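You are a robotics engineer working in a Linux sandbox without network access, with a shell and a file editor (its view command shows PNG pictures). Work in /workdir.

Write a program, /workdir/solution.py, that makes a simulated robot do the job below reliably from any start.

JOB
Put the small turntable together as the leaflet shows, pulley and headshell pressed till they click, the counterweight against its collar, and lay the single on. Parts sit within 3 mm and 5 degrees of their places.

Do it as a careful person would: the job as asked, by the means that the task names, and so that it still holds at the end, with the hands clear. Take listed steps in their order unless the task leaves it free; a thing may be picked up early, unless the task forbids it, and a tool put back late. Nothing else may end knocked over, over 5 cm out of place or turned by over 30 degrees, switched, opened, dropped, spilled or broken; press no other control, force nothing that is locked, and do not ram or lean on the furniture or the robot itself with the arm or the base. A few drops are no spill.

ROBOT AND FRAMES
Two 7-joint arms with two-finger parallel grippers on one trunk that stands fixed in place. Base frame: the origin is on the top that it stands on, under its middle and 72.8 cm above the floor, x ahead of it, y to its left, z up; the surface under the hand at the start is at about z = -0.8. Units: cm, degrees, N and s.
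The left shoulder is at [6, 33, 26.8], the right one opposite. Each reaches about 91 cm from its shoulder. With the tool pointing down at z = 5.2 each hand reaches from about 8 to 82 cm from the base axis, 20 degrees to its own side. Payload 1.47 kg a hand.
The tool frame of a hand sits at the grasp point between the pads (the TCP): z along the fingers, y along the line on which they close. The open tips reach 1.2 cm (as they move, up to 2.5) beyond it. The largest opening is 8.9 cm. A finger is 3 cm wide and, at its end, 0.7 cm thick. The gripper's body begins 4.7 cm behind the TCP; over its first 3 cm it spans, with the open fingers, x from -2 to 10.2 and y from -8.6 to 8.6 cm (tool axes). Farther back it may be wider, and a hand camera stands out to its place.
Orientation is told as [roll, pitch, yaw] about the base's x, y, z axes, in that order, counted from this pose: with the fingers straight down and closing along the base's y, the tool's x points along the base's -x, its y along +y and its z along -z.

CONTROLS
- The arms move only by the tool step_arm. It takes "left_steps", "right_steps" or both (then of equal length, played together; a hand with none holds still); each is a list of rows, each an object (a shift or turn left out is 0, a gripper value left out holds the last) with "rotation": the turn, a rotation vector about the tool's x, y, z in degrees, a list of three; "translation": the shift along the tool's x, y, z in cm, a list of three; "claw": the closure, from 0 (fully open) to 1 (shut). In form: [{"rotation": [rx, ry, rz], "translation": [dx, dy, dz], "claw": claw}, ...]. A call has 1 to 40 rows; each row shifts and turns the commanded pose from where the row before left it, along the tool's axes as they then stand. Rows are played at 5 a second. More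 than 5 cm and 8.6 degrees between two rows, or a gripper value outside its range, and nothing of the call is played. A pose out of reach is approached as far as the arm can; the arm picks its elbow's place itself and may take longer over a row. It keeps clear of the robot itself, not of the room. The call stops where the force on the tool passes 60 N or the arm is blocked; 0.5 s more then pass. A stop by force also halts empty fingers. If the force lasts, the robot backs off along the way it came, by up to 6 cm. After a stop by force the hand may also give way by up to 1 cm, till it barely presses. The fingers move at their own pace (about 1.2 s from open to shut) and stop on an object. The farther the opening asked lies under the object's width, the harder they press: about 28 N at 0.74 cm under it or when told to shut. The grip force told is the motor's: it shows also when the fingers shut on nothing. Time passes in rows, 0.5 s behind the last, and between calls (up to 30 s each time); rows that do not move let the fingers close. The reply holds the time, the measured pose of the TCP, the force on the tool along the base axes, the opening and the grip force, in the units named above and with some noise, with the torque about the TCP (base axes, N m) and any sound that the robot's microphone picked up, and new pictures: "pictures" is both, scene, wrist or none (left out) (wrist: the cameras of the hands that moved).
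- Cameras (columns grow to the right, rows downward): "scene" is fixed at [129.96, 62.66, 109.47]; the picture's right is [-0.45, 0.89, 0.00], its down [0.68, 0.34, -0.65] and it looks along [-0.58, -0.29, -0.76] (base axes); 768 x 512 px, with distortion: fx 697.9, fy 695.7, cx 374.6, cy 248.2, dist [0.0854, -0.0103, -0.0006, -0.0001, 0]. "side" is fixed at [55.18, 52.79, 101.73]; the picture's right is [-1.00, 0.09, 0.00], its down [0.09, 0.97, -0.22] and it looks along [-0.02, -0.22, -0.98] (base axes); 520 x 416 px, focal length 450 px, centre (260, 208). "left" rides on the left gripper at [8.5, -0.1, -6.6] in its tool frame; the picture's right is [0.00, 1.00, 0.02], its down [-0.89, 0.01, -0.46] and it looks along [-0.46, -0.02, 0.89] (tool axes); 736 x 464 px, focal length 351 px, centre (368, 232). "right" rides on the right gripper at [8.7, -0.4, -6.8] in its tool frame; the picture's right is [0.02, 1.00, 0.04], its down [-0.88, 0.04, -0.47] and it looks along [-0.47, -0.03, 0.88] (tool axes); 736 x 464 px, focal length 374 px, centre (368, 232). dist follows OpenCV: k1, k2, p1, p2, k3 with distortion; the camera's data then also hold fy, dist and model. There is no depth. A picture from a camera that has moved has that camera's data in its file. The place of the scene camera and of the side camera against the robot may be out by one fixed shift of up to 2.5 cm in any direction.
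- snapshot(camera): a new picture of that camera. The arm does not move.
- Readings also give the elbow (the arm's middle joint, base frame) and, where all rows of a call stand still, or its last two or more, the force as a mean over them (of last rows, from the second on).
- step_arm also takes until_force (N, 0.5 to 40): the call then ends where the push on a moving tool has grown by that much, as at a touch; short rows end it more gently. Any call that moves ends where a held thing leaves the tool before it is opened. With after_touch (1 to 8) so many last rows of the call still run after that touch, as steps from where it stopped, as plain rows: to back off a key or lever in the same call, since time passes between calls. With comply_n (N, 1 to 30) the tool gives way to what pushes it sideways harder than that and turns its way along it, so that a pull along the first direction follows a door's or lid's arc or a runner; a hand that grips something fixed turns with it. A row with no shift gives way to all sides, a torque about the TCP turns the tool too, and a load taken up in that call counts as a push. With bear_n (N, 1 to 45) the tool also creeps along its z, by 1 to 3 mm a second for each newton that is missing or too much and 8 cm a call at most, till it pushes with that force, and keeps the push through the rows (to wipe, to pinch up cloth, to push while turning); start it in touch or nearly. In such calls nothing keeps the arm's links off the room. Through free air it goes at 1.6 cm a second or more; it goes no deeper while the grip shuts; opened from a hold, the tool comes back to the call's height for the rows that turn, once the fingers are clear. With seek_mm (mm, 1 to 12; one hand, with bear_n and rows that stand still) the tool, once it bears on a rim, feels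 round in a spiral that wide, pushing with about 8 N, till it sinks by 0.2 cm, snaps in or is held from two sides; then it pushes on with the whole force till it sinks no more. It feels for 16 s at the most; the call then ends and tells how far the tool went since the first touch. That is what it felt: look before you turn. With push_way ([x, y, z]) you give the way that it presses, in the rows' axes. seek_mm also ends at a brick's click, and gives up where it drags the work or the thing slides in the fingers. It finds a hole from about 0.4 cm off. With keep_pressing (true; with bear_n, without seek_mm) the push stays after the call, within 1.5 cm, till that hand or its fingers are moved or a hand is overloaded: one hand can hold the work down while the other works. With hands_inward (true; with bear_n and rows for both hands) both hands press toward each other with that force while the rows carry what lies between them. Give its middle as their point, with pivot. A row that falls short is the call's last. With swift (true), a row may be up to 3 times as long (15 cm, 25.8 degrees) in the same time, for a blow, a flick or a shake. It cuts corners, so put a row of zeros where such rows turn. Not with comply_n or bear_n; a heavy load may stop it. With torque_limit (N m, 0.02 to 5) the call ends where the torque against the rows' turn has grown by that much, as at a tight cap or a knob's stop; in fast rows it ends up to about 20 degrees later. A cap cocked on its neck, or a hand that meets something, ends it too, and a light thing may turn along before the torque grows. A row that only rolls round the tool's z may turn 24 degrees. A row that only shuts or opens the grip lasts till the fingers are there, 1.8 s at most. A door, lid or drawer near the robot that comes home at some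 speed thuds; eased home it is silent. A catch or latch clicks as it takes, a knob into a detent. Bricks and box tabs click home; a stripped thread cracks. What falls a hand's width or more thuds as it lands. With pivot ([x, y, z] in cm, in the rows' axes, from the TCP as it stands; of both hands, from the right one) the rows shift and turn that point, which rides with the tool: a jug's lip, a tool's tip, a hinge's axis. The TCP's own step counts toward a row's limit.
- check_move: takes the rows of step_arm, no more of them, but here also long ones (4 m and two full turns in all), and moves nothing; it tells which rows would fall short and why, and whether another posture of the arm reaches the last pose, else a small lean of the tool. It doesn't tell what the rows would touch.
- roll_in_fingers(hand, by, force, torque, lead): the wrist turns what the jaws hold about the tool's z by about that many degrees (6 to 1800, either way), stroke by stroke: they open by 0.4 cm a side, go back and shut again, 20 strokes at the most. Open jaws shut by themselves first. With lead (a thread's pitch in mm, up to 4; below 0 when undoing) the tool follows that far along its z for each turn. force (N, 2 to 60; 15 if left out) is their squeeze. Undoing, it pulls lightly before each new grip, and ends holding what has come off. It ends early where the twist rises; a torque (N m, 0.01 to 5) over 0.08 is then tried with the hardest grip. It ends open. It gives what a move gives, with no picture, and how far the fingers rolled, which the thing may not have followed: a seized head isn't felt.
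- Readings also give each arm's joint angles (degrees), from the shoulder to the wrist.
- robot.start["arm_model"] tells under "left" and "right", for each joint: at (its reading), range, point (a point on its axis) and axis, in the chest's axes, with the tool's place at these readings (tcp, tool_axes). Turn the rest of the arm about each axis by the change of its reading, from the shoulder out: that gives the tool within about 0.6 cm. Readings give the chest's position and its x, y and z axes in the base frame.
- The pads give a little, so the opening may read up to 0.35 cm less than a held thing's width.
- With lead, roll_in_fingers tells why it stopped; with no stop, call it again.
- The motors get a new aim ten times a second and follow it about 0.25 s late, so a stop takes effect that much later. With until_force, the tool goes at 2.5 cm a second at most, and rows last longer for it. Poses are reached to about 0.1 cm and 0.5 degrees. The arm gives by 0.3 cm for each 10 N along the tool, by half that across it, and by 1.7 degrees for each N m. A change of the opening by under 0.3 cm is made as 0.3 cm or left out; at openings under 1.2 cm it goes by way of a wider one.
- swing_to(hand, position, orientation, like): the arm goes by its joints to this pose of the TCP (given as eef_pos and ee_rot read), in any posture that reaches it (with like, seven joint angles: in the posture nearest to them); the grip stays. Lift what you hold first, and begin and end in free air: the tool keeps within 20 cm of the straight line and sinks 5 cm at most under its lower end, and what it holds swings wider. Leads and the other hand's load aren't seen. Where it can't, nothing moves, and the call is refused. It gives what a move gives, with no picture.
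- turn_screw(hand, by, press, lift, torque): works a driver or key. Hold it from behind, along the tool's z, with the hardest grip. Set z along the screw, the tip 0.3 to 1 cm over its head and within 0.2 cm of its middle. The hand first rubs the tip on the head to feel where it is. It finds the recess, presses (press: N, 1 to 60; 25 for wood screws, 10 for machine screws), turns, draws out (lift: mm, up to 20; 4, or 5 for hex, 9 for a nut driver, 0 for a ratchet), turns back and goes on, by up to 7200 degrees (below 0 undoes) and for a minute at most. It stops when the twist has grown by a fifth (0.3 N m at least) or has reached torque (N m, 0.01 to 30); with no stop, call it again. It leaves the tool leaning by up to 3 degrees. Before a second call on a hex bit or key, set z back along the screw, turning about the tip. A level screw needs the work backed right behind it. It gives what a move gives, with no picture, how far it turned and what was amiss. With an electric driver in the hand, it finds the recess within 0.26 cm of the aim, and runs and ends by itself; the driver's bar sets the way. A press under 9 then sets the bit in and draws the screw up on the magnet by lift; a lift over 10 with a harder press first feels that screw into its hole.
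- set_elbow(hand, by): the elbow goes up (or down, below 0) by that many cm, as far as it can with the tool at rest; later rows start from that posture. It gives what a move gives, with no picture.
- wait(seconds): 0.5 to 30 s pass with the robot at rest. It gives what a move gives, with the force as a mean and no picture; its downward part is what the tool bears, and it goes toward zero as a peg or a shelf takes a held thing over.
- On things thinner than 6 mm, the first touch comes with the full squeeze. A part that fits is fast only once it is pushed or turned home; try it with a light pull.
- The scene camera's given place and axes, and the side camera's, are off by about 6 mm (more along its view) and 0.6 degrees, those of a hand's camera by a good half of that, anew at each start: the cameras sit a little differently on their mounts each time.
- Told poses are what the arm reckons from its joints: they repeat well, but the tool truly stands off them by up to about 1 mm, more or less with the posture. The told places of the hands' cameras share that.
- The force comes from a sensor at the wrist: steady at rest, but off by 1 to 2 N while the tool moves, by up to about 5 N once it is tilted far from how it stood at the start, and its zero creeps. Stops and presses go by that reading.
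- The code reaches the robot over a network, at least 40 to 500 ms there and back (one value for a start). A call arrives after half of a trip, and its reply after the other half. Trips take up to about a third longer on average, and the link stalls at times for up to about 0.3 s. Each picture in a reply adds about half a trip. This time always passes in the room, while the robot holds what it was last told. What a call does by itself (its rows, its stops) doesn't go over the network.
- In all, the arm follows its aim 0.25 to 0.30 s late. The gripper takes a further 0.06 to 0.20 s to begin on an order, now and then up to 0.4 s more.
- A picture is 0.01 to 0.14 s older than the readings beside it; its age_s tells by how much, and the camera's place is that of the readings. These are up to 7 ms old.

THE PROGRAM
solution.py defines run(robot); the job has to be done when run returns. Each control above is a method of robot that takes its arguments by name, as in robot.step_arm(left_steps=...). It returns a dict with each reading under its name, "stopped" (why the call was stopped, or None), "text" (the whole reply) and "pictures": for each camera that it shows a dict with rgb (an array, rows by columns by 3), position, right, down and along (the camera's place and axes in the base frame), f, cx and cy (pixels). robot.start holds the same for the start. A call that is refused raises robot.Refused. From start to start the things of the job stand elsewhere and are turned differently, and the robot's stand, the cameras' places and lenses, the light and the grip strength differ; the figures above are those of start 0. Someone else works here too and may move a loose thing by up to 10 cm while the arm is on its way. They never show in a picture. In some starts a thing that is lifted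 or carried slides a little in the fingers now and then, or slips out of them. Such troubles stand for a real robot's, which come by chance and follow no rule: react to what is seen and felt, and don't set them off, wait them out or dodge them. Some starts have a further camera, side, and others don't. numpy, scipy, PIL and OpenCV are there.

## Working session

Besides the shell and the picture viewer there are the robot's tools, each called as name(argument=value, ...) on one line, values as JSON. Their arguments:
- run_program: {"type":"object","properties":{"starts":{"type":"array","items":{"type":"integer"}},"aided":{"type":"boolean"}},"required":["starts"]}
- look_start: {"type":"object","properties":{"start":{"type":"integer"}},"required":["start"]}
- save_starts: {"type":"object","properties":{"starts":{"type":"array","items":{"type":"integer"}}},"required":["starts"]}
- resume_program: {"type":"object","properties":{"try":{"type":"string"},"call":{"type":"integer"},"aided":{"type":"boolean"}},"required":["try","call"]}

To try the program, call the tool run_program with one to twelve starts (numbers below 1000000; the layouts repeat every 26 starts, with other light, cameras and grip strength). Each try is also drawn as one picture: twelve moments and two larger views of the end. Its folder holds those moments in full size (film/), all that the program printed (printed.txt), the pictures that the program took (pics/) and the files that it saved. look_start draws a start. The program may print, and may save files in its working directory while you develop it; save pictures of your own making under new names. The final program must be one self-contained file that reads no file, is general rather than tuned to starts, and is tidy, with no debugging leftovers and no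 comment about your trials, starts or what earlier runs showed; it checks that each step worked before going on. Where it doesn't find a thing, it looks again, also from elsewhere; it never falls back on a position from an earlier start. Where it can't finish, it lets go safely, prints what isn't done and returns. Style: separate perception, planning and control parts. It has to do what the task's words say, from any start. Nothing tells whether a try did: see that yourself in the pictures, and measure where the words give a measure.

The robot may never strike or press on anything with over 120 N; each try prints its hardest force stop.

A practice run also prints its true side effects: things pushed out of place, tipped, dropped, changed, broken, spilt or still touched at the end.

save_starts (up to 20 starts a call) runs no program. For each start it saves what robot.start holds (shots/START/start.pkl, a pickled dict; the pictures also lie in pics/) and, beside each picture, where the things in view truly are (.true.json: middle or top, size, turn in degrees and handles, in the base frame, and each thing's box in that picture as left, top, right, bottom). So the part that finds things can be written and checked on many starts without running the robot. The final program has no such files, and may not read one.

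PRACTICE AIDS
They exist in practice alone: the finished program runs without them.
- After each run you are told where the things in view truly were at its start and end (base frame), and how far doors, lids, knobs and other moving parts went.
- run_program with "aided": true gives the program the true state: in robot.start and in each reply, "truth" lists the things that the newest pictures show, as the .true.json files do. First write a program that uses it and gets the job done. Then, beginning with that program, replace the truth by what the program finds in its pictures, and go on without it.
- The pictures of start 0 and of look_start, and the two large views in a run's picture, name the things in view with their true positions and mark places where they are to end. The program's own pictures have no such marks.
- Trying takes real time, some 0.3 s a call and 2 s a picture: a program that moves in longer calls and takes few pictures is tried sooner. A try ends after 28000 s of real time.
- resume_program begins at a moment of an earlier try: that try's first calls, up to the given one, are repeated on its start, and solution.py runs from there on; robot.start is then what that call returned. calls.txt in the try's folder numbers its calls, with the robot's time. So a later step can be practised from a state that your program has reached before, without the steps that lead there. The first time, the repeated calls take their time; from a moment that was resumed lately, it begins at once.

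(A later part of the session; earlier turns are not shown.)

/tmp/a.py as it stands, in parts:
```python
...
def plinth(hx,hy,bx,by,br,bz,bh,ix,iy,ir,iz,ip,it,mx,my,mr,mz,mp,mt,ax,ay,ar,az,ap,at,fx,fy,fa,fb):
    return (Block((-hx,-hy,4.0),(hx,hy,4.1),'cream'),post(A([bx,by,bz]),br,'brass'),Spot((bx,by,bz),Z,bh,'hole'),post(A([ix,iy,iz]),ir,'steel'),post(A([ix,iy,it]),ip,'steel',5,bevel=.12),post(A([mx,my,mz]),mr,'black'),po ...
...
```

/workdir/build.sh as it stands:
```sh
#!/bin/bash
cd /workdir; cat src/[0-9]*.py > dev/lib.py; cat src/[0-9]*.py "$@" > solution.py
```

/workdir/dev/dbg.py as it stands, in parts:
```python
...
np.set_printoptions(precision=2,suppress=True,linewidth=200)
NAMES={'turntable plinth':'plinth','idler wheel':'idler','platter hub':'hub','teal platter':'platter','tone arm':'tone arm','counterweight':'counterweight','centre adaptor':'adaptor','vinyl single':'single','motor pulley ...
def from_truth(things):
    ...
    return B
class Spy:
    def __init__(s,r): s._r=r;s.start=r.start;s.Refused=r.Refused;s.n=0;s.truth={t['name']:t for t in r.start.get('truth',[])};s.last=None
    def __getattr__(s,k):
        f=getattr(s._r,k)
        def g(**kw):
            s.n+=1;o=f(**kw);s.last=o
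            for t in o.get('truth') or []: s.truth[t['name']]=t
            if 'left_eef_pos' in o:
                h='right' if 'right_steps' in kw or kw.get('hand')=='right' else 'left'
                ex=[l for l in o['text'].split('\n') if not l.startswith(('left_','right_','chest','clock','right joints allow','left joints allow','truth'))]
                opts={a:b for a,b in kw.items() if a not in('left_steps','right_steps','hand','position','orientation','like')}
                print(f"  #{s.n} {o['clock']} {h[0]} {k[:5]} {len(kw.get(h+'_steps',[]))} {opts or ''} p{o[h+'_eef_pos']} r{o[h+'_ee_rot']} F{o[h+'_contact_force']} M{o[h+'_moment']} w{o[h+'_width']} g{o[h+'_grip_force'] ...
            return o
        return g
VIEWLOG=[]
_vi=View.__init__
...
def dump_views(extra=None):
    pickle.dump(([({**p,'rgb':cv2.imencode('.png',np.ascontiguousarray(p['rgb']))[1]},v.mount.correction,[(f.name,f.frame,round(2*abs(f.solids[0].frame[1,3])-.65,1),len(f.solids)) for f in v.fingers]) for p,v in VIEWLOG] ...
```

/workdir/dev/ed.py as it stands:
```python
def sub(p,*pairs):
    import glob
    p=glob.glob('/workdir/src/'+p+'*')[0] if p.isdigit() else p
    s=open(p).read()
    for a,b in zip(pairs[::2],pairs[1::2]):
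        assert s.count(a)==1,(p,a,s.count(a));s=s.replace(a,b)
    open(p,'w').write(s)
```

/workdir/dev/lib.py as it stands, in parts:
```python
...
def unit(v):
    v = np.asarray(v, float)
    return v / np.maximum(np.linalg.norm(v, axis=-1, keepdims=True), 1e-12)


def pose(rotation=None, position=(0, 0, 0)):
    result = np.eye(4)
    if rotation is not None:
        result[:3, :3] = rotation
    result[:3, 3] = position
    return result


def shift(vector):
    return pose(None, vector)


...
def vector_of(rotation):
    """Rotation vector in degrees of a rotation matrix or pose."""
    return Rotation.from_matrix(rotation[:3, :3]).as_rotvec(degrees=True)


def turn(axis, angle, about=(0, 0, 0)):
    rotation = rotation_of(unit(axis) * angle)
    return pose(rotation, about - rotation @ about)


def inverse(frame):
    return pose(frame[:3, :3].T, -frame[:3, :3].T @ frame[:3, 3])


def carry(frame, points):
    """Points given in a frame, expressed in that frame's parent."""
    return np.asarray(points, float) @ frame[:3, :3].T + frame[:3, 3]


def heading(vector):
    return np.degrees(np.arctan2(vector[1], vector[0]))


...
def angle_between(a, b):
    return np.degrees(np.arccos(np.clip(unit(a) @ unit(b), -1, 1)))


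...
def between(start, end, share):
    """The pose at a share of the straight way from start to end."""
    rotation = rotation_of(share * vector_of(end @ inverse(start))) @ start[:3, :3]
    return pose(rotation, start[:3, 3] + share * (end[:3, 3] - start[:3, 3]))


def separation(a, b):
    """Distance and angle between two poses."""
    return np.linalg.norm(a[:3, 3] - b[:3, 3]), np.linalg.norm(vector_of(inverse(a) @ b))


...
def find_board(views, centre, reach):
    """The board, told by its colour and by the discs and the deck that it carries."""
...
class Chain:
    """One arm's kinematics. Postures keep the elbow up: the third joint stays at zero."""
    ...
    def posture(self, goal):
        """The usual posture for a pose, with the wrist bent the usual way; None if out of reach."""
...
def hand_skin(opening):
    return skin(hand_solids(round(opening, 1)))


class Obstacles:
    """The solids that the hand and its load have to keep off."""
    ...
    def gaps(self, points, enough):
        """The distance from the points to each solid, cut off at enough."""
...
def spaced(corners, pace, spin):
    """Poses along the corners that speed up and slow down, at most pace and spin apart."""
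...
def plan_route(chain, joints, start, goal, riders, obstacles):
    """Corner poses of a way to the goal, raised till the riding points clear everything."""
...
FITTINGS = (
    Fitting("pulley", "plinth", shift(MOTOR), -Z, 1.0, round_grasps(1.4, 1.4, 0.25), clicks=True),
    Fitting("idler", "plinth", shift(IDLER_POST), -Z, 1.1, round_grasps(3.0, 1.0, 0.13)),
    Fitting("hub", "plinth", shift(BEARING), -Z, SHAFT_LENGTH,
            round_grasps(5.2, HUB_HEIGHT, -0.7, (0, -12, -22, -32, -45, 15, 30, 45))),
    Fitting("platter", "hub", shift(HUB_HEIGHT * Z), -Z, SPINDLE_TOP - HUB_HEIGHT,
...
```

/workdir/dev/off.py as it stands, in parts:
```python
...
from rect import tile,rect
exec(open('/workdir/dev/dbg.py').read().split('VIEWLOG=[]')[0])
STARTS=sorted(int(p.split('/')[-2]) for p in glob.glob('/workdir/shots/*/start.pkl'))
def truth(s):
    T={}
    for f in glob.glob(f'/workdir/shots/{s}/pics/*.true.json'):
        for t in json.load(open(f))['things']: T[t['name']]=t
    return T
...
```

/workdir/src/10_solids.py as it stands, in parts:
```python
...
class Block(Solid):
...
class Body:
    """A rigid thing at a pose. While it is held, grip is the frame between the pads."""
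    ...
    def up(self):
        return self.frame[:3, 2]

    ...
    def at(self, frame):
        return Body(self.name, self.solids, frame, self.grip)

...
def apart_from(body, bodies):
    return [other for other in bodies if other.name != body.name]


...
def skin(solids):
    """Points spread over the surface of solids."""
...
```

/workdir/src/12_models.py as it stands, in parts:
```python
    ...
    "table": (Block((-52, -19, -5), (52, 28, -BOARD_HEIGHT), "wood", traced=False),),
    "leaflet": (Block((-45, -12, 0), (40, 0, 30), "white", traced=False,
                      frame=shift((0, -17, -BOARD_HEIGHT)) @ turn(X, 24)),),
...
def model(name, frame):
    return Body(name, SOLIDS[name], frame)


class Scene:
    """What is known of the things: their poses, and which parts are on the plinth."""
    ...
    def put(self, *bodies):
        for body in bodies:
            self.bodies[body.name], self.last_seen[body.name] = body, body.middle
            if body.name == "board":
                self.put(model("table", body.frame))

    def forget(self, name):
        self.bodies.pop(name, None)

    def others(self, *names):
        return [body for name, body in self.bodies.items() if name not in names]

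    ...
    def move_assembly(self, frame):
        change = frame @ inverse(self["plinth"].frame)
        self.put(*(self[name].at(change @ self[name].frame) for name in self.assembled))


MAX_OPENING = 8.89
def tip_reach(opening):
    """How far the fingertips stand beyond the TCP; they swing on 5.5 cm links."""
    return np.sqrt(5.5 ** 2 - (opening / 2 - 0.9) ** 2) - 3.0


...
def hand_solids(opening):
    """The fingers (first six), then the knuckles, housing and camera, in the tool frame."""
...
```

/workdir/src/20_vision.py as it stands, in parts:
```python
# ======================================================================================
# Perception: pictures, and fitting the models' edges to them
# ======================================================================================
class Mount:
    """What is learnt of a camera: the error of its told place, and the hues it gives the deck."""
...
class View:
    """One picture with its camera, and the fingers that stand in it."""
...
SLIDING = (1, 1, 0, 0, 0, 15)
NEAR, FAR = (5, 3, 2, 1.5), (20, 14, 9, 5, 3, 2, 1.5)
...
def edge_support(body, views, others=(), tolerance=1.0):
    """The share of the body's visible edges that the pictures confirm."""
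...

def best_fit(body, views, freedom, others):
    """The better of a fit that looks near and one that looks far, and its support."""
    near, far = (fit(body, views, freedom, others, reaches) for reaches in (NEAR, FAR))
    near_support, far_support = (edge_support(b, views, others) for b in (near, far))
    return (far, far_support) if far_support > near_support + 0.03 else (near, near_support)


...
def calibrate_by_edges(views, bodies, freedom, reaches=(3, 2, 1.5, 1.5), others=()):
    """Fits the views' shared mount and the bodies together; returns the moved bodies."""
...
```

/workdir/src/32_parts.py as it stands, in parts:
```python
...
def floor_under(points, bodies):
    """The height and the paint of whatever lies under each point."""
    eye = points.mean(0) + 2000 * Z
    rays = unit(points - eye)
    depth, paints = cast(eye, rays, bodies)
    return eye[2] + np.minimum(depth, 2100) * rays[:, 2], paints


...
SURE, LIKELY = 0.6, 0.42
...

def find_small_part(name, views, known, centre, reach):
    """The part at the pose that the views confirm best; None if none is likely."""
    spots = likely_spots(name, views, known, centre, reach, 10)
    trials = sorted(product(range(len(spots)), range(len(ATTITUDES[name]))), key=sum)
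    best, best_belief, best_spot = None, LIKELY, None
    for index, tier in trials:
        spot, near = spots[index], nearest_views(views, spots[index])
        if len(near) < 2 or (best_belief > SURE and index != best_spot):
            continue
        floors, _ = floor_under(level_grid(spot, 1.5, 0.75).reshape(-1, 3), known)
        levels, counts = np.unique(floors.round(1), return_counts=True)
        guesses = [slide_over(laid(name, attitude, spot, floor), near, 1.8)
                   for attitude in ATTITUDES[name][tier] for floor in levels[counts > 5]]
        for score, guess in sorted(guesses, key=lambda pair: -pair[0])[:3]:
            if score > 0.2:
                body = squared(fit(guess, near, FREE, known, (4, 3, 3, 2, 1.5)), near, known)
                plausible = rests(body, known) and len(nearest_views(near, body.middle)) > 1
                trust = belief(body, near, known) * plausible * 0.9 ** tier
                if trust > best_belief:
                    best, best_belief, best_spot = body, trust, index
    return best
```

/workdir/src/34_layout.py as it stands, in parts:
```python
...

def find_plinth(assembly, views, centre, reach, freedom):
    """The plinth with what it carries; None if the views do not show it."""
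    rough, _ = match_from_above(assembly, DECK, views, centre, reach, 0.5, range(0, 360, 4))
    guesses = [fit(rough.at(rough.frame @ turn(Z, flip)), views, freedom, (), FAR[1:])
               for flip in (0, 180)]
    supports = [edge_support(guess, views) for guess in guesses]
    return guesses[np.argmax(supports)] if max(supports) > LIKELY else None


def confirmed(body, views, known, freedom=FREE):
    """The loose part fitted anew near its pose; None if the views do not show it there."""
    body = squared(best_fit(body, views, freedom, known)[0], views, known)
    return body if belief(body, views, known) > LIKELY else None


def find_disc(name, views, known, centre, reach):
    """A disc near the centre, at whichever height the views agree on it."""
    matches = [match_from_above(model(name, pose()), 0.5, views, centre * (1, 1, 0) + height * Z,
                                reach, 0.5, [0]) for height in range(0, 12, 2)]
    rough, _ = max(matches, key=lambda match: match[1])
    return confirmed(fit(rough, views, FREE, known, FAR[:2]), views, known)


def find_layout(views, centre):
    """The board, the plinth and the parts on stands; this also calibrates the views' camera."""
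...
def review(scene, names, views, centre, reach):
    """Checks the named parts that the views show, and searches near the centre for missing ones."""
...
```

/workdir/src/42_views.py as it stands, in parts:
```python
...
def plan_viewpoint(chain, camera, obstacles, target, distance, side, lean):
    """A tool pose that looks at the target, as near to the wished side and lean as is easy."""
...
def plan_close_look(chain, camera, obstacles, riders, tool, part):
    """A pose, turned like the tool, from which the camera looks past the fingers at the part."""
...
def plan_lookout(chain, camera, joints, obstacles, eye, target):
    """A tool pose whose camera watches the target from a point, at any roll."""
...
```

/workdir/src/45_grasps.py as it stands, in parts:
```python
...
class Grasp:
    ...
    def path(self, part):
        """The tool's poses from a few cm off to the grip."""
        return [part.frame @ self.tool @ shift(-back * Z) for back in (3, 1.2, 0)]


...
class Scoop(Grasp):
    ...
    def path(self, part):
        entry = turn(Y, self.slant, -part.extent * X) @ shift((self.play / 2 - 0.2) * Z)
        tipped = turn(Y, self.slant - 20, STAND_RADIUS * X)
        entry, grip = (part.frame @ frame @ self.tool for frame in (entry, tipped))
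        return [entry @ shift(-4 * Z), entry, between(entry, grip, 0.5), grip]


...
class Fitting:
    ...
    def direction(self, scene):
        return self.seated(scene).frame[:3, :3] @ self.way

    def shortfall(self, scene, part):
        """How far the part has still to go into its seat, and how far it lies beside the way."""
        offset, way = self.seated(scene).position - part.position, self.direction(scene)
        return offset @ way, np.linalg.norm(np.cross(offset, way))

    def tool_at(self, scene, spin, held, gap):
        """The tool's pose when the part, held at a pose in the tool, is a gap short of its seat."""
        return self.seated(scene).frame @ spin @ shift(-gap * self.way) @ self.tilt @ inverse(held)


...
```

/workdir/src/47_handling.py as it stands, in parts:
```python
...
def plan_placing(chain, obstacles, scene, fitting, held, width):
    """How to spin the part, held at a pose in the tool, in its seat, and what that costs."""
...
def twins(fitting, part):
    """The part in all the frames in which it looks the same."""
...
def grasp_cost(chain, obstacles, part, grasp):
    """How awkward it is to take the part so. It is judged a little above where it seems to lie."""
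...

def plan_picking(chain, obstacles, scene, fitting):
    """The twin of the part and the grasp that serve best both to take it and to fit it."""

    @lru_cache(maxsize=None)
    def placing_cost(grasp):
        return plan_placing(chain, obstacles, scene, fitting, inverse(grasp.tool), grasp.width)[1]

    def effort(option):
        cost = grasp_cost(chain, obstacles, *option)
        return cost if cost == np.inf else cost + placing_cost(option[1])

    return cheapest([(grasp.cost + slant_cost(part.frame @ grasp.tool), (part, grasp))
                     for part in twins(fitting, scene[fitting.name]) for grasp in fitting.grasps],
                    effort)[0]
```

View /tmp/m.png

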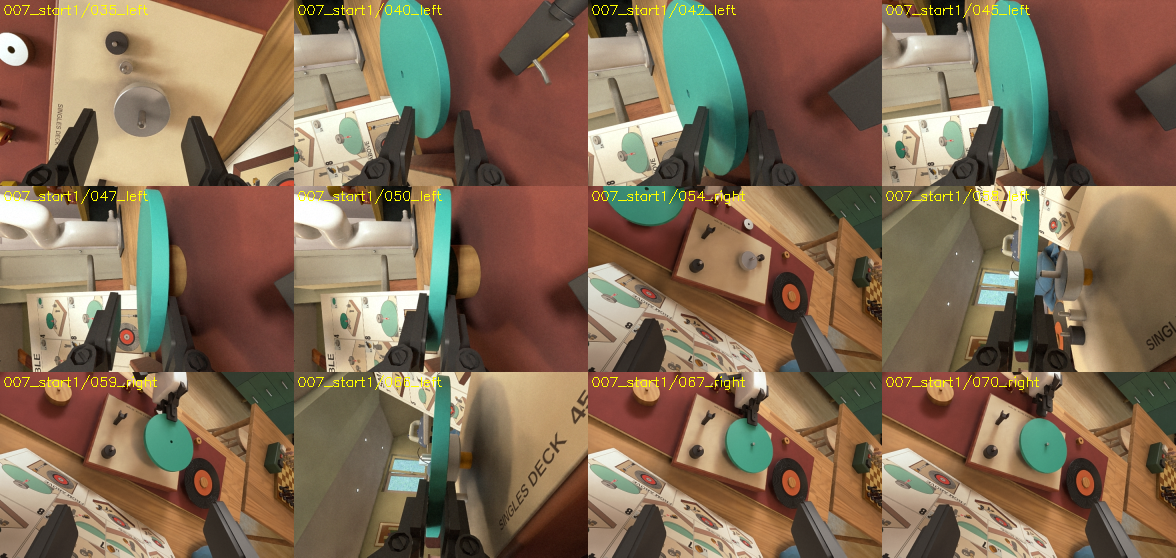

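```bash
cd /workdir && cat > src/60_arm.py <<'E'
# ======================================================================================
# Control: the arms
# ======================================================================================


class Setback(Exception):
    """A step did not go as planned."""


def need(value, complaint):
    """The value, unless it is missing or false."""
    if value is None or value is False or value is np.False_:
        raise Setback(complaint)
    return value


class Arm:
    """One arm with its gripper and camera. It keeps track of its aim and of what it holds."""

    POINTING_DOWN = np.diag([-1.0, 1.0, -1.0])
    ROWS_PER_CALL = 40

    def __init__(self, robot, hand):
        self.robot, self.hand = robot, hand
        self.chain, self.mount = Chain(robot.start, hand), Mount()
        self.clicks = 0
        self.held, self.held_width = None, 0.0
        self._read(robot.start)
        self.aim = self.tool
        self.camera = inverse(self.tool) @ View(robot.start["pictures"][hand], self.mount).told

    def _read(self, reply):
        angles = Rotation.from_euler("xyz", reply[f"{self.hand}_ee_rot"], degrees=True)
        self.tool = pose(angles.as_matrix() @ self.POINTING_DOWN, reply[f"{self.hand}_eef_pos"])
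        self.joints = np.array(reply[f"{self.hand}_joint angles"])
        self.opening = float(np.clip(reply[f"{self.hand}_width"], 0, MAX_OPENING))
        self.force = np.array(reply.get(f"{self.hand}_mean force")
                              or reply[f"{self.hand}_contact_force"])
        self.stopped = reply["stopped"]
        self.clicks += "heard: snap" in reply["text"]
        if self.stopped:
            self.aim = self.tool
        if self.held and self.opening < 0.3 * self.held_width:
            self.held = None
            raise Setback("it slipped out of the fingers")

    def _play(self, rows, **options):
        self._read(self.robot.step_arm(**{f"{self.hand}_steps": rows}, **options))

    def follow(self, poses, **options):
        """Moves through the poses, one a row. Tells whether nothing stopped it."""
        for first in range(0, len(poses), self.ROWS_PER_CALL):
            rows = []
            for goal in poses[first:first + self.ROWS_PER_CALL]:
                step, self.aim = inverse(self.aim) @ goal, goal
                rows.append({"translation": step[:3, 3].tolist(),
                             "rotation": vector_of(step).tolist()})
            self._play(rows, **options)
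            if self.stopped:
                return False
        return True

    def move(self, *corners, pace=4.0, spin=8.0):
        """Moves along the corners, which it has to reach."""
        need(self.follow(spaced([self.aim, *corners], pace, spin)), "the arm was stopped")
        distance, angle = separation(self.aim, self.tool)
        if distance > 2 or angle > 8:
            self.aim = self.tool
            raise Setback("the arm fell short")

    def feel(self, *corners, force, pace):
        """Moves slowly along the corners till it touches something. Tells whether it did."""
        return not self.follow(spaced([self.aim, *corners], pace, 5 * pace), until_force=force)

    def settle(self, goal, way, tolerance=0.04):
        """Goes to the goal and corrects till the tool lies on the line through it along way."""
        self.move(goal, pace=1.5)
        for _ in range(4):
            miss = np.cross(self.tool[:3, 3] - goal[:3, 3], way)
            if np.linalg.norm(miss) < tolerance:
                break
            self.aim = between(self.aim, self.tool, 0.7)
            self.move(goal)

    def seek(self, way):
        """Bears lightly along a way and feels round till the load sinks in."""
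        self.follow([self.aim] * 5, bear_n=8, seek_mm=3, push_way=(way @ self.aim[:3, :3]).tolist())
        self.aim = self.tool

    def swing(self, goal):
        """Goes to the goal by the joints, into the usual posture."""
        joints = need(self.chain.posture(goal), "a pose is out of reach")
        angles = Rotation.from_matrix(goal[:3, :3] @ self.POINTING_DOWN).as_euler("xyz", True)
        reply = self.robot.swing_to(hand=self.hand, position=goal[:3, 3].tolist(),
                                    orientation=angles.tolist(), like=joints.tolist())
        self.aim = goal
        self._read(reply)
        need(not self.stopped, "the arm was stopped")

    def open_to(self, opening):
        self.held = None
        self._play([{"claw": float(np.clip(1 - opening / MAX_OPENING, 0, 1))}])

    def grip(self, part, grasp):
        """Shuts the fingers on a part that lies between them as the grasp has it."""
        self.open_to(0)
        self.rest()
        if abs(self.opening - grasp.width) > min(0.4, 0.6 * grasp.width):
            self.open_to(grasp.opening)
            raise Setback("the fingers missed it")
        self.held, self.held_width = part.at(inverse(grasp.tool)), self.opening

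    def rest(self):
        self.follow([self.aim] * 3)

    def load(self):
        """What it holds, in the base frame."""
        pads = self.tool @ shift((tip_reach(self.opening) - 0.6) * Z)
        return Body(self.held.name, self.held.solids, self.tool @ self.held.frame, pads)

    def correct_load(self, body):
        self.held = self.held.at(inverse(self.tool) @ body.frame)

    def riders(self):
        """Points on the hand and its load, in the tool's frame."""
        load = [carry(self.held.frame, skin(self.held.solids))] if self.held else []
        return np.concatenate([hand_skin(self.opening), *load])

    def body(self):
        return Body("hand", hand_solids(round(self.opening, 1)), self.tool)

    def look(self, *covers):
        """A view from its camera; covers are moving things that hide a part of the scene."""
        picture = self.robot.snapshot(camera=self.hand)["pictures"][self.hand]
        fingers = Body("fingers", self.body().solids[:6], self.tool)
        return View(picture, self.mount, [fingers, *covers, *([self.load()] if self.held else [])])


E
cat > src/70_cell.py <<'E'
# ======================================================================================
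# Control: getting about and keeping track of things
# ======================================================================================


class Workbench:
    """The left arm, which works, the right one, which watches, and what they know of the scene."""

    # Points on the board to look at, and the wished side and lean of the camera.
    SURVEY = ((-27, 5, 0, -10), (-10, 10, 0, -10), (8, 10, 0, -15), (26, 10, 0, -25),
              (26, 10, 110, 0), (9, 11, 90, 0), (-9, 11, 90, 5), (-27, 9, 70, 0))
    ROUND = ((0, 10), (50, -25), (100, 10))
    CLEAR_HEIGHT, LOOKOUT_HEIGHT = 24.0, 41.0

    def __init__(self, robot):
        self.robot, self.scene = robot, Scene()
        self.arm, self.lookout = Arm(robot, "left"), Arm(robot, "right")

    def obstacles(self, *ignored, wary=False):
        """What the left hand must keep off; if wary, also wherever unseen things may stand."""
        zones = ["leaflet", "anything"] if wary else ["leaflet"]
        return Obstacles([*self.scene.others(*ignored), self.lookout.body(),
                          *(model(zone, self.scene["board"].frame) for zone in zones)])

    def travel(self, goal, wary=False):
        """Takes the left hand through free air to a pose."""
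        arm, obstacles = self.arm, self.obstacles(wary=wary)
        need(goal, "no pose is in reach")
        route = plan_route(arm.chain, arm.joints, arm.aim, goal, arm.riders(), obstacles)
        if route is None:
            start, end = (shift(max(self.CLEAR_HEIGHT - frame[2, 3], 0) * Z) @ frame
                          for frame in (arm.aim, goal))
            arm.move(start)
            arm.swing(end)
            route = [end, goal]
        arm.move(*route[1:])
        room = obstacles.gaps(carry(goal, arm.riders()), 3).min()
        if abs(arm.joints[2]) > 15 and room >= 3 and arm.chain.posture(goal) is not None:
            arm.swing(goal)

    def back_off(self):
        """Draws the hand out from among the things and lets whatever moves come to rest."""
        arm = self.arm
        way = Z if arm.held else unit(0.3 * Z - arm.tool[:3, 2])
        if self.obstacles().gaps(carry(arm.tool, arm.riders()), 2).min() < 2:
            arm.feel(shift(4 * way) @ arm.aim, force=15, pace=0.5)
        self.robot.wait(seconds=2)

    def view_of(self, point, distance, side, lean):
        arm = self.arm
        self.travel(plan_viewpoint(arm.chain, arm.camera, self.obstacles(wary=True), point,
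                                   distance, side, lean), wary=True)
        if arm.opening < MAX_OPENING - 0.5:
            arm.open_to(MAX_OPENING)
        return arm.look()

    def sweep(self, variation):
        """Views of the whole board; each variation takes them from other places."""
        board, nudge = self.scene["board"].frame, (0, -8, 3)[variation % 3]
        return [self.view_of(carry(board, (x, y + nudge, 0)), 31 + min(variation, 4), side, lean)
                for x, y, side, lean in self.SURVEY]

    def find_work(self, variation):
        """Finds the board in the fixed cameras, then everything on it with the left hand's."""
        scene, pictures = self.scene, dict(self.robot.start["pictures"])
        if "board" not in scene:
            views = [View(pictures[camera], Mount()) for camera in pictures if camera != "right"]
            scene.put(find_board(views, self.arm.chain.shoulder * Y / 3 + 50 * X, 50)[0])
        self.post_lookout()
        views = self.sweep(variation)
        scene.put(*find_layout(views, scene["board"].position))
        need("plinth" in scene, "the plinth is not to be seen")
        review(scene, PARTS, views, scene["board"].position, 48)
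        self.post_lookout()
        landmarks = [scene[name] for name in ("board", "plinth", *STANDS) if name in scene]
        calibrate_by_edges([self.watch()], landmarks, np.zeros(6), FAR[2:], scene.others())

    def post_lookout(self):
        """Puts the right hand's camera over the leaflet, facing the plinth."""
        arm, board = self.lookout, self.scene["board"].frame
        goal = plan_lookout(arm.chain, arm.camera, arm.joints, Obstacles([model("leaflet", board)]),
                            *carry(board, [(-14, -26, 43), (0, -3, 6)]))
        need(goal, "the right hand has no place to watch from")
        if separation(arm.aim, goal)[1] > 20:
            arm.move(shift(max(self.LOOKOUT_HEIGHT - arm.aim[2, 3], 0) * Z) @ arm.aim)
        arm.swing(goal)

    def watch(self):
        """A view from the lookout."""
        return self.lookout.look(self.arm.body(), *([self.arm.load()] if self.arm.held else []))

    def loose(self):
        """What is known but not part of the assembly."""
        return self.scene.others(*self.scene.assembled)

    def relocate_assembly(self):
        """Looks from the lookout whether the plinth is still in its place, and finds it if not."""
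        views, assembly = [self.watch()], self.scene.assembly()
        if edge_support(assembly, views, self.loose(), 1.5) < SURE:
            found = find_plinth(assembly, views, assembly.position, 14, SLIDING)
            self.scene.move_assembly((found or assembly).frame)

    def track_assembly(self, views):
        """Fits the plinth and what it carries to close views."""
        assembly, support = best_fit(self.scene.assembly(), views, (1, 1, 0.2, 0.2, 0.2, 3),
                                     self.loose())
        need(support > LIKELY, "the plinth is not where it was")
        self.scene.move_assembly(assembly.frame)

    def look_around(self, point, variation):
        return [self.view_of(point, 28, side + (0, -40, 40)[variation % 3], lean)
                for side, lean in self.ROUND]

    def search(self, name, variation):
        """Looks for a part round where it was last, then over the whole board."""
        scene = self.scene
        names = [part for part in PARTS if part not in scene.assembled]
        if name in scene.last_seen:
            spot = scene.last_seen[name] * (1, 1, 0)
            spot += floor_under(np.array([spot]), scene.others())[0].clip(-1) * Z
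            views = self.look_around(spot, variation)
            if scene["plinth"].distance(np.array([spot]))[0] < 6:
                self.track_assembly(views)
            review(scene, names, views, spot, 16)
        if name not in scene:
            review(scene, names, self.sweep(variation), scene["board"].position, 48)
        need(name in scene, "it is not to be seen")


E
cat > src/80_job.py <<'E'
# ======================================================================================
# Control: the job
# ======================================================================================


class Step:
    """Takes one part, fits it and checks that it sits."""

    NEAR_ENOUGH = 0.22

    def __init__(self, bench, fitting):
        self.bench, self.arm, self.scene = bench, bench.arm, bench.scene
        self.fitting, self.name = fitting, fitting.name
        self.spin, self.clicked = pose(), False

    def attempt(self, number):
        """One go at the step, from whatever state the last one left."""
        if number or self.name not in self.scene:
            self.take_stock(number)
        if not self.sits():
            if not self.arm.held:
                self.take()
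            if not self.engaged(self.arm.load()):
                self.offer()
            self.push_home()
            self.let_go()
        self.scene.assembled.append(self.name)

    def take_stock(self, number):
        if number and self.name not in self.scene:
            self.scene.last_seen[self.name] = self.arm.tool[:3, 3]
        self.bench.back_off()
        self.bench.relocate_assembly()
        if not self.arm.held:
            self.bench.search(self.name, number)

    def sits(self):
        """Whether the part is known to be in its seat, and has clicked if it should."""
        if self.name not in self.scene:
            return False
        part, seated = self.scene[self.name], self.fitting.seated(self.scene)
        if np.hypot(*self.fitting.shortfall(self.scene, part)) > self.NEAR_ENOUGH:
            self.clicked = False
            return False
        askew = min(separation(twin.frame, seated.frame)[1] for twin in twins(self.fitting, part))
        if len(self.fitting.spins) > 1:
            askew = min(angle_between(twin.up, seated.up) for twin in twins(self.fitting, part))
        return askew < 3 + 6 / part.extent ** 2 and self.clicked >= self.fitting.clicks

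    def engaged(self, part):
        """Whether the part is already some way onto its pin."""
        to_go, aside = self.fitting.shortfall(self.scene, part)
        return aside < 0.3 and -0.3 < to_go < self.fitting.travel - 0.3

    def track_part(self, views):
        part = confirmed(self.scene[self.name], views, self.scene.others(), (1, 1, 0.2, 3, 3, 10))
        self.scene.put(need(part, "it is not where it was"))
        return part

    def look_closely(self, tool, part):
        arm = self.arm
        self.bench.travel(plan_close_look(arm.chain, arm.camera, self.bench.obstacles(),
                                          arm.riders(), tool, part))
        return arm.look()

    def take(self):
        arm, bench = self.arm, self.bench
        plan = plan_picking(arm.chain, bench.obstacles(self.name), self.scene, self.fitting)
        part, grasp = need(plan, "there is no way to grasp it")
        self.scene.put(part)
        arm.open_to(max(grasp.opening, 4))
        views = [self.look_closely(grasp.path(part)[1], part)]
        part = self.track_part(views)
        arm.open_to(grasp.opening)
        bench.travel(grasp.path(part)[0])
        part = self.track_part([*views, arm.look()])
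        hover, *path = grasp.path(part)
        arm.settle(hover, hover[:3, 2], 0.06)
        if arm.feel(*path, force=7, pace=0.4):
            need(separation(arm.tool, path[-1])[0] < 0.25, "the fingers met something")
            arm.move(shift(0.15 * Z) @ arm.aim)
        arm.grip(part, grasp)
        self.scene.forget(self.name)
        self.spin = turn(Z, heading((inverse(self.fitting.seated(self.scene).frame) @ part.frame)[:3, 0]))
        if not self.engaged(part):
            arm.move(shift(4 * Z) @ arm.aim, pace=1)

    def goal(self, gap):
        return self.fitting.tool_at(self.scene, self.spin, self.arm.held.frame, gap)

    def plan_spin(self):
        arm = self.arm
        spin, _ = plan_placing(arm.chain, self.bench.obstacles(), self.scene, self.fitting,
                               arm.held.frame, arm.opening)
        self.spin = need(spin, "it cannot be fitted as it is held")

    def measure_load(self, view, freedom):
        load, support = best_fit(self.arm.load(), [view], freedom, self.scene.others())
        need(support > 0.3, "it is not to be made out in the fingers")
        self.arm.correct_load(load)
        view.fingers = [*apart_from(load, view.fingers), load]

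    def watch_assembly(self):
        """A view from the lookout, lined up with the assembly as the left hand knows it."""
        view, assembly = self.bench.watch(), self.scene.assembly()
        need(edge_support(assembly, [view], self.bench.loose(), 3) > 0.3,
             "the plinth is not where it was")
        calibrate_by_edges([view], [assembly], np.zeros(6), NEAR, self.bench.loose())
        return view

    def offer(self):
        """Brings the part before its seat and lines the two up."""
        arm, bench, fitting, scene = self.arm, self.bench, self.fitting, self.scene
        self.plan_spin()
        if fitting.is_disc:
            for gap in (fitting.travel + 3, fitting.travel + 0.8):
                bench.travel(self.goal(gap))
                self.measure_load(self.watch_assembly(), (1, 0.1, 1, 4, 0, 2))
        else:
            views = [self.look_closely(self.goal(0), model(self.name, fitting.seated(scene).frame))]
            self.measure_load(views[0], (0.5, 0.05, 0.15, 1, 6, 2))
            bench.track_assembly(views)
            bench.travel(self.goal(fitting.travel + 1))
            views.append(arm.look())
            self.measure_load(views[1], (0.5, 0.05, 0.15, 1, 6, 2))
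            bench.track_assembly(views)
            if fitting.carrier != "plinth":
                scene.put(best_fit(scene[fitting.carrier], views, (0.1, 0.1, 0.1, 1, 1, 2),
                                   scene.others())[0])
        arm.settle(self.goal(fitting.travel + 0.3), fitting.direction(scene))

    def to_go(self):
        return (self.goal(0)[:3, 3] - self.arm.tool[:3, 3]) @ self.fitting.direction(self.scene)

    def push_home(self):
        """Slides the part on till it meets its seat, and presses where it takes a push."""
        arm, fitting, way = self.arm, self.fitting, self.fitting.direction(self.scene)
        arm.rest()
        unloaded, clicks = arm.force, arm.clicks
        arm.feel(shift((self.to_go() + 0.15) * way) @ arm.aim, force=4, pace=0.1)
        if self.to_go() > fitting.travel - 0.35 and way[2] < -0.5:
            arm.seek(way)
            arm.feel(shift((self.to_go() + 0.15) * way) @ arm.aim, force=4, pace=0.1)
        for _ in range(60 if fitting.push else 0):
            arm.rest()
            load = arm.force - unloaded
            push = -load @ way
            limit = fitting.push if fitting.clicks or self.to_go() > 0.2 else 6
            if arm.clicks > clicks or push > limit or self.to_go() < -0.4:
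                break
            arm.move(shift((0.05 - 0.04 * way[2]) * way + 0.008 * (load + push * way)) @ arm.aim)
        self.clicked = fitting.clicks and arm.clicks > clicks
        if self.to_go() > fitting.travel - 0.35 and not self.clicked:
            arm.move(shift(-1.2 * way) @ arm.aim, pace=0.5)
            raise Setback("it did not go on")

    def let_go(self):
        """Opens, draws back and looks whether the part sits."""
        arm, seated = self.arm, self.fitting.seated(self.scene)
        self.scene.put(seated)
        arm.open_to(arm.opening + self.fitting.slack)
        arm.move(arm.aim @ shift(-4 * Z), pace=1)
        view = self.watch_assembly() if self.fitting.is_disc else arm.look()
        part, support = best_fit(seated, [view], (0.2, 0.2, 0.2, 1, 1, 2), self.scene.others())
        self.scene.put(part)
        need(support > LIKELY and self.sits(), "it does not sit")


ATTEMPTS = 8


def persist(robot, task, attempt):
    """Repeats an attempt till it succeeds. Tells whether it did."""
    for number in range(ATTEMPTS):
        try:
            attempt(number)
            return True
        except (Setback, robot.Refused) as setback:
            print(f"{task}: {setback}")
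    return False


def run(robot):
    bench = Workbench(robot)
    if persist(robot, "finding the work", bench.find_work):
        for fitting in FITTINGS:
            if not persist(robot, fitting.name, Step(bench, fitting).attempt):
                break
    missing = [fitting.name for fitting in FITTINGS if fitting.name not in bench.scene.assembled]
    print(f"Not fitted: {', '.join(missing)}." if missing else "The turntable is put together.")
E
python3 - <<'E'
exec(open('/workdir/dev/ed.py').read())
sub('12','''    "leaflet": (''','''    "anything": (Block((-40, -16, 0), (40, 22, 11), "white", traced=False),),
    "leaflet": (''')
s=open('dev/dbg.py').read()
a=s.index('class Spy');b=s.index('VIEWLOG=[]')
s=s[:a]+'''LOGF=None
def log(*a):
    global LOGF
    if LOGF is None: LOGF=open('log.txt','w')
    print(*a,file=LOGF,flush=True)
class Spy:
    def __init__(s,r): s._r=r;s.start=r.start;s.Refused=r.Refused;s.n=0;s.truth={t['name']:t for t in r.start.get('truth') or []};s.last=None
    def __getattr__(s,k):
        f=getattr(s._r,k)
        def g(**kw):
            s.n+=1;o=f(**kw);s.last=o
            for t in o.get('truth') or []:
                p=s.truth.get(t['name']);s.truth[t['name']]=t
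                if p and 'centre' in t and (np.linalg.norm(np.subtract(p['centre'],t['centre']))>.25): log('  ~',NAMES.get(t['name'],t['name']),p['centre'],'->',t['centre'],t.get('yaw'),t.get('tilt'))
            if 'left_eef_pos' in o:
                h='right' if 'right_steps' in kw or kw.get('hand')=='right' else 'left'
                ex=[l for l in o['text'].split('\\n') if not l.startswith(('left_','right_','chest','clock','right joints allow','left joints allow','truth'))]
                opts={a:b for a,b in kw.items() if a not in('left_steps','right_steps','hand','position','orientation','like','push_way')}
                log(f"  #{s.n} {o['clock']} {h[0]} {k[:5]} {len(kw.get(h+'_steps',[]))} {opts or ''} p{o[h+'_eef_pos']} r{o[h+'_ee_rot']} F{o[h+'_contact_force']} w{o[h+'_width']} q{[round(x) for x in o[h+'_joint angles']]}".replace(', ',','),' | '.join(ex))
            else: log(f"  #{s.n} snap {kw.get('camera')} v{len(VIEWLOG)}")
            return o
        return g
'''+s[b:]
open('dev/dbg.py','w').write(s)
E
cat > dev/hook.py <<'E'
# ---- dev hooks: log what the program decides
import traceback
SPY=None;STATES=[]
def centre_of(b):
    c={'hub':1.1*Z,'tone arm':(4,0,1.5),'headshell':(2.1,.7,-.17),'plinth':4.9*Z}.get(b.name)
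    return b.middle if c is None else carry(b.frame,c)
def vs(b):
    t=[v for k,v in SPY.truth.items() if NAMES.get(k)==b.name]
    s='%s %s tilt %.1f yaw %.1f'%(b.name,centre_of(b),angle_between(b.up,Z),heading(b.frame[:3,0]))
    return s+(' ERR %s (tilt %s yaw %s)'%(centre_of(b)-t[0]['centre'],t[0].get('tilt'),t[0].get('yaw')) if t else '')
def hook(owner,name,after=None,before=None):
    f=globals()[name] if owner is None else getattr(owner,name)
    def g(*a,**k):
        if before: log(before(*a,**k))
        t=time.time();r=f(*a,**k)
        if after: log(name+':',after(r,*a,**k),'(%.0fs)'%(time.time()-t) if time.time()-t>3 and owner is None else '')
        return r
    if owner is None: globals()[name]=g
    else: setattr(owner,name,g)
def keep(s,tag):
    STATES.append((SPY.n,tag,s.name,[(b.name,b.frame) for b in s.scene.others()],list(s.scene.assembled),s.arm.held and (s.arm.held.name,s.arm.held.frame),s.arm.aim,s.arm.tool,s.arm.mount.correction,s.arm.mount.deck,s.lookout.mount.correction,s.lookout.tool))
    return '-- %s %s @%d'%(tag,s.name,SPY.n)
hook(Step,'attempt',before=lambda s,n:'==== '+keep(s,'attempt %d'%n))
for m in ('take','offer','push_home','let_go'): hook(Step,m,before=lambda s,m=m:keep(s,m))
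hook(Step,'track_part',lambda r,*a:vs(r))
hook(Step,'measure_load',lambda r,s,*a:'%s | held %s %s'%(vs(s.arm.load()),s.arm.held.middle,s.arm.held.up),lambda s,*a:keep(s,'measure')+' held %s'%s.arm.held.middle)
hook(Step,'to_go',lambda r,*a:'%.2f'%r)
hook(Step,'sits',lambda r,s:'%s %s'%(r,np.round(s.fitting.shortfall(s.scene,s.scene[s.name]),2) if s.name in s.scene else ''))
hook(None,'best_fit',lambda r,*a:'%.2f %s'%(r[1],vs(r[0])))
hook(None,'find_plinth',lambda r,*a:r and vs(r))
hook(None,'find_small_part',lambda r,n,*a:n+' '+str(r and vs(r)))
hook(None,'find_disc',lambda r,n,*a:n+' '+str(r and vs(r)))
hook(None,'plan_picking',lambda r,c,o,s,f:r and 'grasp %d side %.0f cost %.1f'%(f.grasps.index(r[1]) if r[1] in f.grasps else -1,heading((r[0].frame@r[1].tool)[:3,0]),grasp_cost(c,o,*r)))
_run=run
def run(robot):
    global SPY
    SPY=Spy(robot)
    try: _run(SPY)
    except Exception: log(traceback.format_exc());print(traceback.format_exc()[-500:])
    finally: dump_views(STATES)
E
./build.sh dev/dbg.py dev/hook.py; python3 -c "import solution"
```

```text
(no output)
```

run_program(starts=[1,3,4], aided=true)

```text
start 1: the program ran to its end; ended at 41 s after 21 calls; force stops 0; side effects: none; picture: runs/010_start1/film.png
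truly, at the start (base frame, cm): turntable plinth middle [54.4, 13.3, 5.2], turned -170.0 degrees; idler wheel middle [26.5, 29.2, 0.8], turned 129.0 degrees; platter hub middle [78.4, 32.4, 2.9], turned 0.0 degrees; teal platter middle [30.1, 14.4, 3.0], turned 53.0 degrees; tone arm middle [18.1, 19.2, 4.4], turned 180.0 degrees; counterweight middle [43.5, 29.3, 1.5], turned 180.0 degrees; centre adaptor middle [56.2, 29.6, 1.0], turned 62.0 degrees; vinyl single middle [80.1, 14.1, 2.9], turned 169.0 degrees; motor pulley middle [47.6, 31.4, 1.0], turned -2.0 degrees; headshell middle [33.1, 28.2, 1.4], turned 24.0 degrees; leaflet middle [50.4, -13.3, 12.7], turned 171.0 degrees; red work board middle [54.3, 18.0, 2.7], turned 180.0 degrees
truly, at the end (base frame, cm): turntable plinth middle [54.4, 13.3, 5.2], turned -170.0 degrees; idler wheel middle [26.5, 29.2, 0.8], turned 129.0 degrees; platter hub middle [78.4, 32.4, 2.9], turned 0.0 degrees; teal platter middle [30.1, 14.4, 3.0], turned 53.0 degrees; tone arm middle [18.1, 19.2, 4.4], turned 180.0 degrees; counterweight middle [43.5, 29.3, 1.5], turned 180.0 degrees; centre adaptor middle [56.2, 29.6, 1.0], turned 62.0 degrees; vinyl single middle [80.1, 14.1, 2.9], turned 169.0 degrees; motor pulley middle [47.6, 31.4, 1.0], turned -2.0 degrees; headshell middle [33.1, 28.2, 1.4], turned 24.0 degrees; leaflet middle [50.4, -13.3, 12.7], turned 171.0 degrees; red work board middle [54.3, 18.0, 2.7], turned 180.0 degrees
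e,b.frame) for b in s.scene.others()],list(s.scene.assembled),s.arm.held and (s.arm.held.name,s.arm.held.frame),s.arm.aim,s.arm.tool,s.arm.mount.correction,s.arm.mount.deck,s.lookout.mount.correction,s.lookout.tool))
                                                                                                                                                                                                                        ^^^^^^^^^
AttributeError: 'Step' object has no attribute 'lookout'

start 3: the program ran to its end; ended at 43 s after 23 calls; force stops 0; side effects: none; picture: runs/010_start3/film.png
truly, at the start (base frame, cm): turntable plinth middle [57.2, 10.0, 5.2], turned 170.0 degrees; idler wheel middle [49.7, 33.8, -0.1], turned 36.0 degrees; platter hub middle [79.2, 25.9, 2.9], turned 179.0 degrees; teal platter middle [34.3, 11.8, 3.0], turned 12.0 degrees; tone arm middle [22.4, 16.8, 4.3], turned 179.0 degrees; counterweight middle [47.8, 26.5, 1.4], turned 179.0 degrees; centre adaptor middle [69.7, 25.0, 1.0], turned -62.0 degrees; vinyl single middle [84.3, 10.8, 2.8], turned -4.0 degrees; motor pulley middle [53.3, 26.0, 1.0], turned -41.0 degrees; headshell middle [39.0, 25.3, 1.3], turned -142.0 degrees; leaflet middle [57.3, -15.3, 12.6], turned 175.0 degrees; red work board middle [58.5, 15.1, 2.6], turned 179.0 degrees
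truly, at the end (base frame, cm): turntable plinth middle [57.2, 10.0, 5.2], turned 170.0 degrees; idler wheel middle [49.7, 33.8, -0.1], turned 36.0 degrees; platter hub middle [79.2, 25.9, 2.9], turned 179.0 degrees; teal platter middle [34.3, 11.8, 3.0], turned 12.0 degrees; tone arm middle [22.4, 16.8, 4.3], turned 179.0 degrees; counterweight middle [47.8, 26.5, 1.4], turned 179.0 degrees; centre adaptor middle [69.7, 25.0, 1.0], turned -62.0 degrees; vinyl single middle [84.3, 10.8, 2.8], turned -4.0 degrees; motor pulley middle [53.3, 26.0, 1.0], turned -41.0 degrees; headshell middle [39.0, 25.3, 1.3], turned -142.0 degrees; leaflet middle [57.3, -15.3, 12.6], turned 175.0 degrees; red work board middle [58.5, 15.1, 2.6], turned 179.0 degrees
e,b.frame) for b in s.scene.others()],list(s.scene.assembled),s.arm.held and (s.arm.held.name,s.arm.held.frame),s.arm.aim,s.arm.tool,s.arm.mount.correction,s.arm.mount.deck,s.lookout.mount.correction,s.lookout.tool))
                                                                                                                                                                                                                        ^^^^^^^^^
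AttributeError: 'Step' object has no attribute 'lookout'

start 4: the program ran to its end; ended at 43 s after 21 calls; force stops 0; side effects: none; picture: runs/010_start4/film.png
truly, at the start (base frame, cm): turntable plinth middle [56.7, 17.8, 5.4], turned -169.0 degrees; idler wheel middle [74.4, 38.0, 1.0], turned 31.0 degrees; platter hub middle [81.9, 37.3, 3.1], turned 143.0 degrees; teal platter middle [34.4, 15.8, 3.2], turned 117.0 degrees; tone arm middle [21.9, 19.3, 4.6], turned -173.0 degrees; counterweight middle [45.9, 32.3, 1.7], turned -173.0 degrees; centre adaptor middle [67.9, 35.2, 1.2], turned -29.0 degrees; vinyl single middle [84.0, 21.4, 3.1], turned 29.0 degrees; motor pulley middle [61.0, 37.3, 1.2], turned -143.0 degrees; headshell middle [37.5, 32.7, 1.6], turned 55.0 degrees; leaflet middle [62.3, -9.2, 12.9], turned -167.0 degrees; red work board middle [58.0, 22.4, 2.9], turned -173.0 degrees
truly, at the end (base frame, cm): turntable plinth middle [56.7, 17.8, 5.4], turned -169.0 degrees; idler wheel middle [74.4, 38.0, 1.0], turned 31.0 degrees; platter hub middle [81.9, 37.3, 3.1], turned 143.0 degrees; teal platter middle [34.4, 15.8, 3.2], turned 117.0 degrees; tone arm middle [21.9, 19.3, 4.6], turned -173.0 degrees; counterweight middle [45.9, 32.3, 1.7], turned -173.0 degrees; centre adaptor middle [67.9, 35.2, 1.2], turned -29.0 degrees; vinyl single middle [84.0, 21.4, 3.1], turned 29.0 degrees; motor pulley middle [61.0, 37.3, 1.2], turned -143.0 degrees; headshell middle [37.5, 32.7, 1.6], turned 55.0 degrees; leaflet middle [62.3, -9.2, 12.9], turned -167.0 degrees; red work board middle [58.0, 22.4, 2.9], turned -173.0 degrees
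e,b.frame) for b in s.scene.others()],list(s.scene.assembled),s.arm.held and (s.arm.held.name,s.arm.held.frame),s.arm.aim,s.arm.tool,s.arm.mount.correction,s.arm.mount.deck,s.lookout.mount.correction,s.lookout.tool))
                                                                                                                                                                                                                        ^^^^^^^^^
AttributeError: 'Step' object has no attribute 'lookout'
```

```bash
cd /workdir && sed -i 's/s\.lookout\./s.bench.lookout./g' dev/hook.py && ./build.sh dev/dbg.py dev/hook.py && cut -c1-190 runs/010_start3/log.txt | grep -v snap | head -28
```

```text
  #1 2.5 r step_ 6  p[38.83,-4.58,41.04] r[0.0,0.0,0.0] F[0.1,-0.1,-0.1] w8.88 q[36,-6,5,94,0,92,-140] 
  #2 4.4 r swing 0  p[50.62,-11.78,33.56] r[37.1,35.9,-50.0] F[0.6,-0.5,0.6] w8.88 q[10,-12,-1,125,56,60,-136] 
  #3 10.2 l step_ 25  p[29.41,20.82,22.48] r[-0.1,10.0,-179.9] F[-0.2,0.0,0.1] w8.88 q[9,-55,19,160,13,65,17] 
  #4 11.4 l swing 0  p[29.43,20.86,22.38] r[0.0,9.9,-180.0] F[-0.3,-0.1,0.1] w8.88 q[32,-52,-1,160,-7,63,34] 
  #6 13.7 l step_ 7  p[46.58,25.55,22.36] r[0.0,9.9,-180.0] F[-0.3,0.4,0.1] w8.88 q[27,-18,-15,138,-9,50,18] 
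  #8 15.8 l step_ 7  p[62.65,25.26,22.04] r[-0.1,14.8,-179.9] F[-0.2,0.1,-0.1] w8.88 q[25,10,-17,111,1,45,8] 
  #9 17.0 l swing 0  p[62.61,25.21,22.09] r[-0.2,14.9,180.0] F[-0.4,-0.1,0.0] w8.88 q[8,10,0,111,-4,45,11] 
  #11 18.9 l step_ 6  p[76.85,24.86,20.91] r[0.0,24.8,-179.9] F[-0.3,-0.3,0.0] w8.88 q[8,32,-1,85,-4,38,10] 
  #13 22.4 l step_ 13  p[78.87,26.12,21.59] r[15.1,1.0,-99.9] F[-0.3,0.0,0.3] w8.88 q[12,45,-13,59,11,62,81] 
  #15 24.2 l step_ 5  p[67.41,26.67,22.54] r[0.3,0.0,-89.9] F[-0.6,-0.4,0.0] w8.88 q[17,30,-16,77,8,73,91] 
  #16 25.3 l swing 0  p[67.45,26.68,22.57] r[-0.1,0.0,-90.0] F[-0.2,0.2,0.0] w8.88 q[6,30,0,77,0,74,96] 
  #18 27.6 l step_ 7  p[49.41,29.05,22.38] r[0.0,-5.0,-89.9] F[-0.1,0.1,0.2] w8.88 q[4,-6,-1,125,6,61,90] 
  #20 29.9 l step_ 7  p[31.85,25.58,22.46] r[0.2,0.1,-109.7] F[-0.2,-0.1,-0.1] w8.88 q[10,-42,5,153,4,69,83] 
find_plinth: plinth [57.26 10.02  5.06] tilt 0.0 yaw 169.8 ERR [ 0.06  0.02 -0.14] (tilt 0 yaw 170.0) (3s)
best_fit: 0.89 platter [34.35 11.79  2.89] tilt 0.0 yaw -0.2 ERR [ 0.05 -0.01 -0.11] (tilt 0 yaw 12.0) 
best_fit: 0.84 single [84.35 10.84  2.77] tilt 0.0 yaw -0.8 ERR [ 0.05  0.04 -0.03] (tilt 0 yaw -4.0) 
best_fit: 0.78 tone arm [22.36 16.76  4.18] tilt 0.0 yaw 89.4 ERR [-0.04 -0.04 -0.12] (tilt 90 yaw 179.0) 
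best_fit: 0.93 platter [34.33 11.79  2.91] tilt 0.4 yaw 1.8 ERR [ 0.03 -0.01 -0.09] (tilt 0 yaw 12.0) 
best_fit: 0.86 single [84.34 10.84  2.75] tilt 0.0 yaw -1.0 ERR [ 0.04  0.04 -0.05] (tilt 0 yaw -4.0) 
best_fit: 0.79 tone arm [22.39 16.77  4.24] tilt 0.9 yaw 88.8 ERR [-0.01 -0.03 -0.06] (tilt 90 yaw 179.0) 
find_small_part: hub hub [79.32 25.95  2.84] tilt 0.0 yaw 0.6 ERR [ 0.12  0.05 -0.06] (tilt 0 yaw 179.0) 
find_small_part: adaptor adaptor [69.74 25.06  0.92] tilt 0.0 yaw -0.0 ERR [ 0.04  0.06 -0.08] (tilt 0 yaw -62.0) 
find_small_part: headshell headshell [39.04 25.35  1.27] tilt 0.0 yaw 127.7 ERR [ 0.04  0.05 -0.03] (tilt 90 yaw -142.0) 
find_small_part: idler idler [49.77 33.86 -0.19] tilt 0.0 yaw 0.2 ERR [ 0.07  0.06 -0.09] (tilt 0 yaw 36.0) 
find_small_part: counterweight counterweight [47.9  26.53  1.39] tilt 90.0 yaw -0.9 ERR [ 0.1   0.03 -0.01] (tilt 90 yaw 179.0) 
find_small_part: pulley pulley [53.35 26.1   0.91] tilt 0.0 yaw -0.1 ERR [ 0.05  0.1  -0.09] (tilt 0 yaw -41.0) 
  #22 42.8 r swing 0  p[50.21,-11.2,33.7] r[37.1,35.8,-50.0] F[0.7,-0.1,0.4] w8.88 q[10,-12,0,126,56,59,-135] 
Traceback (most recent call last):
```

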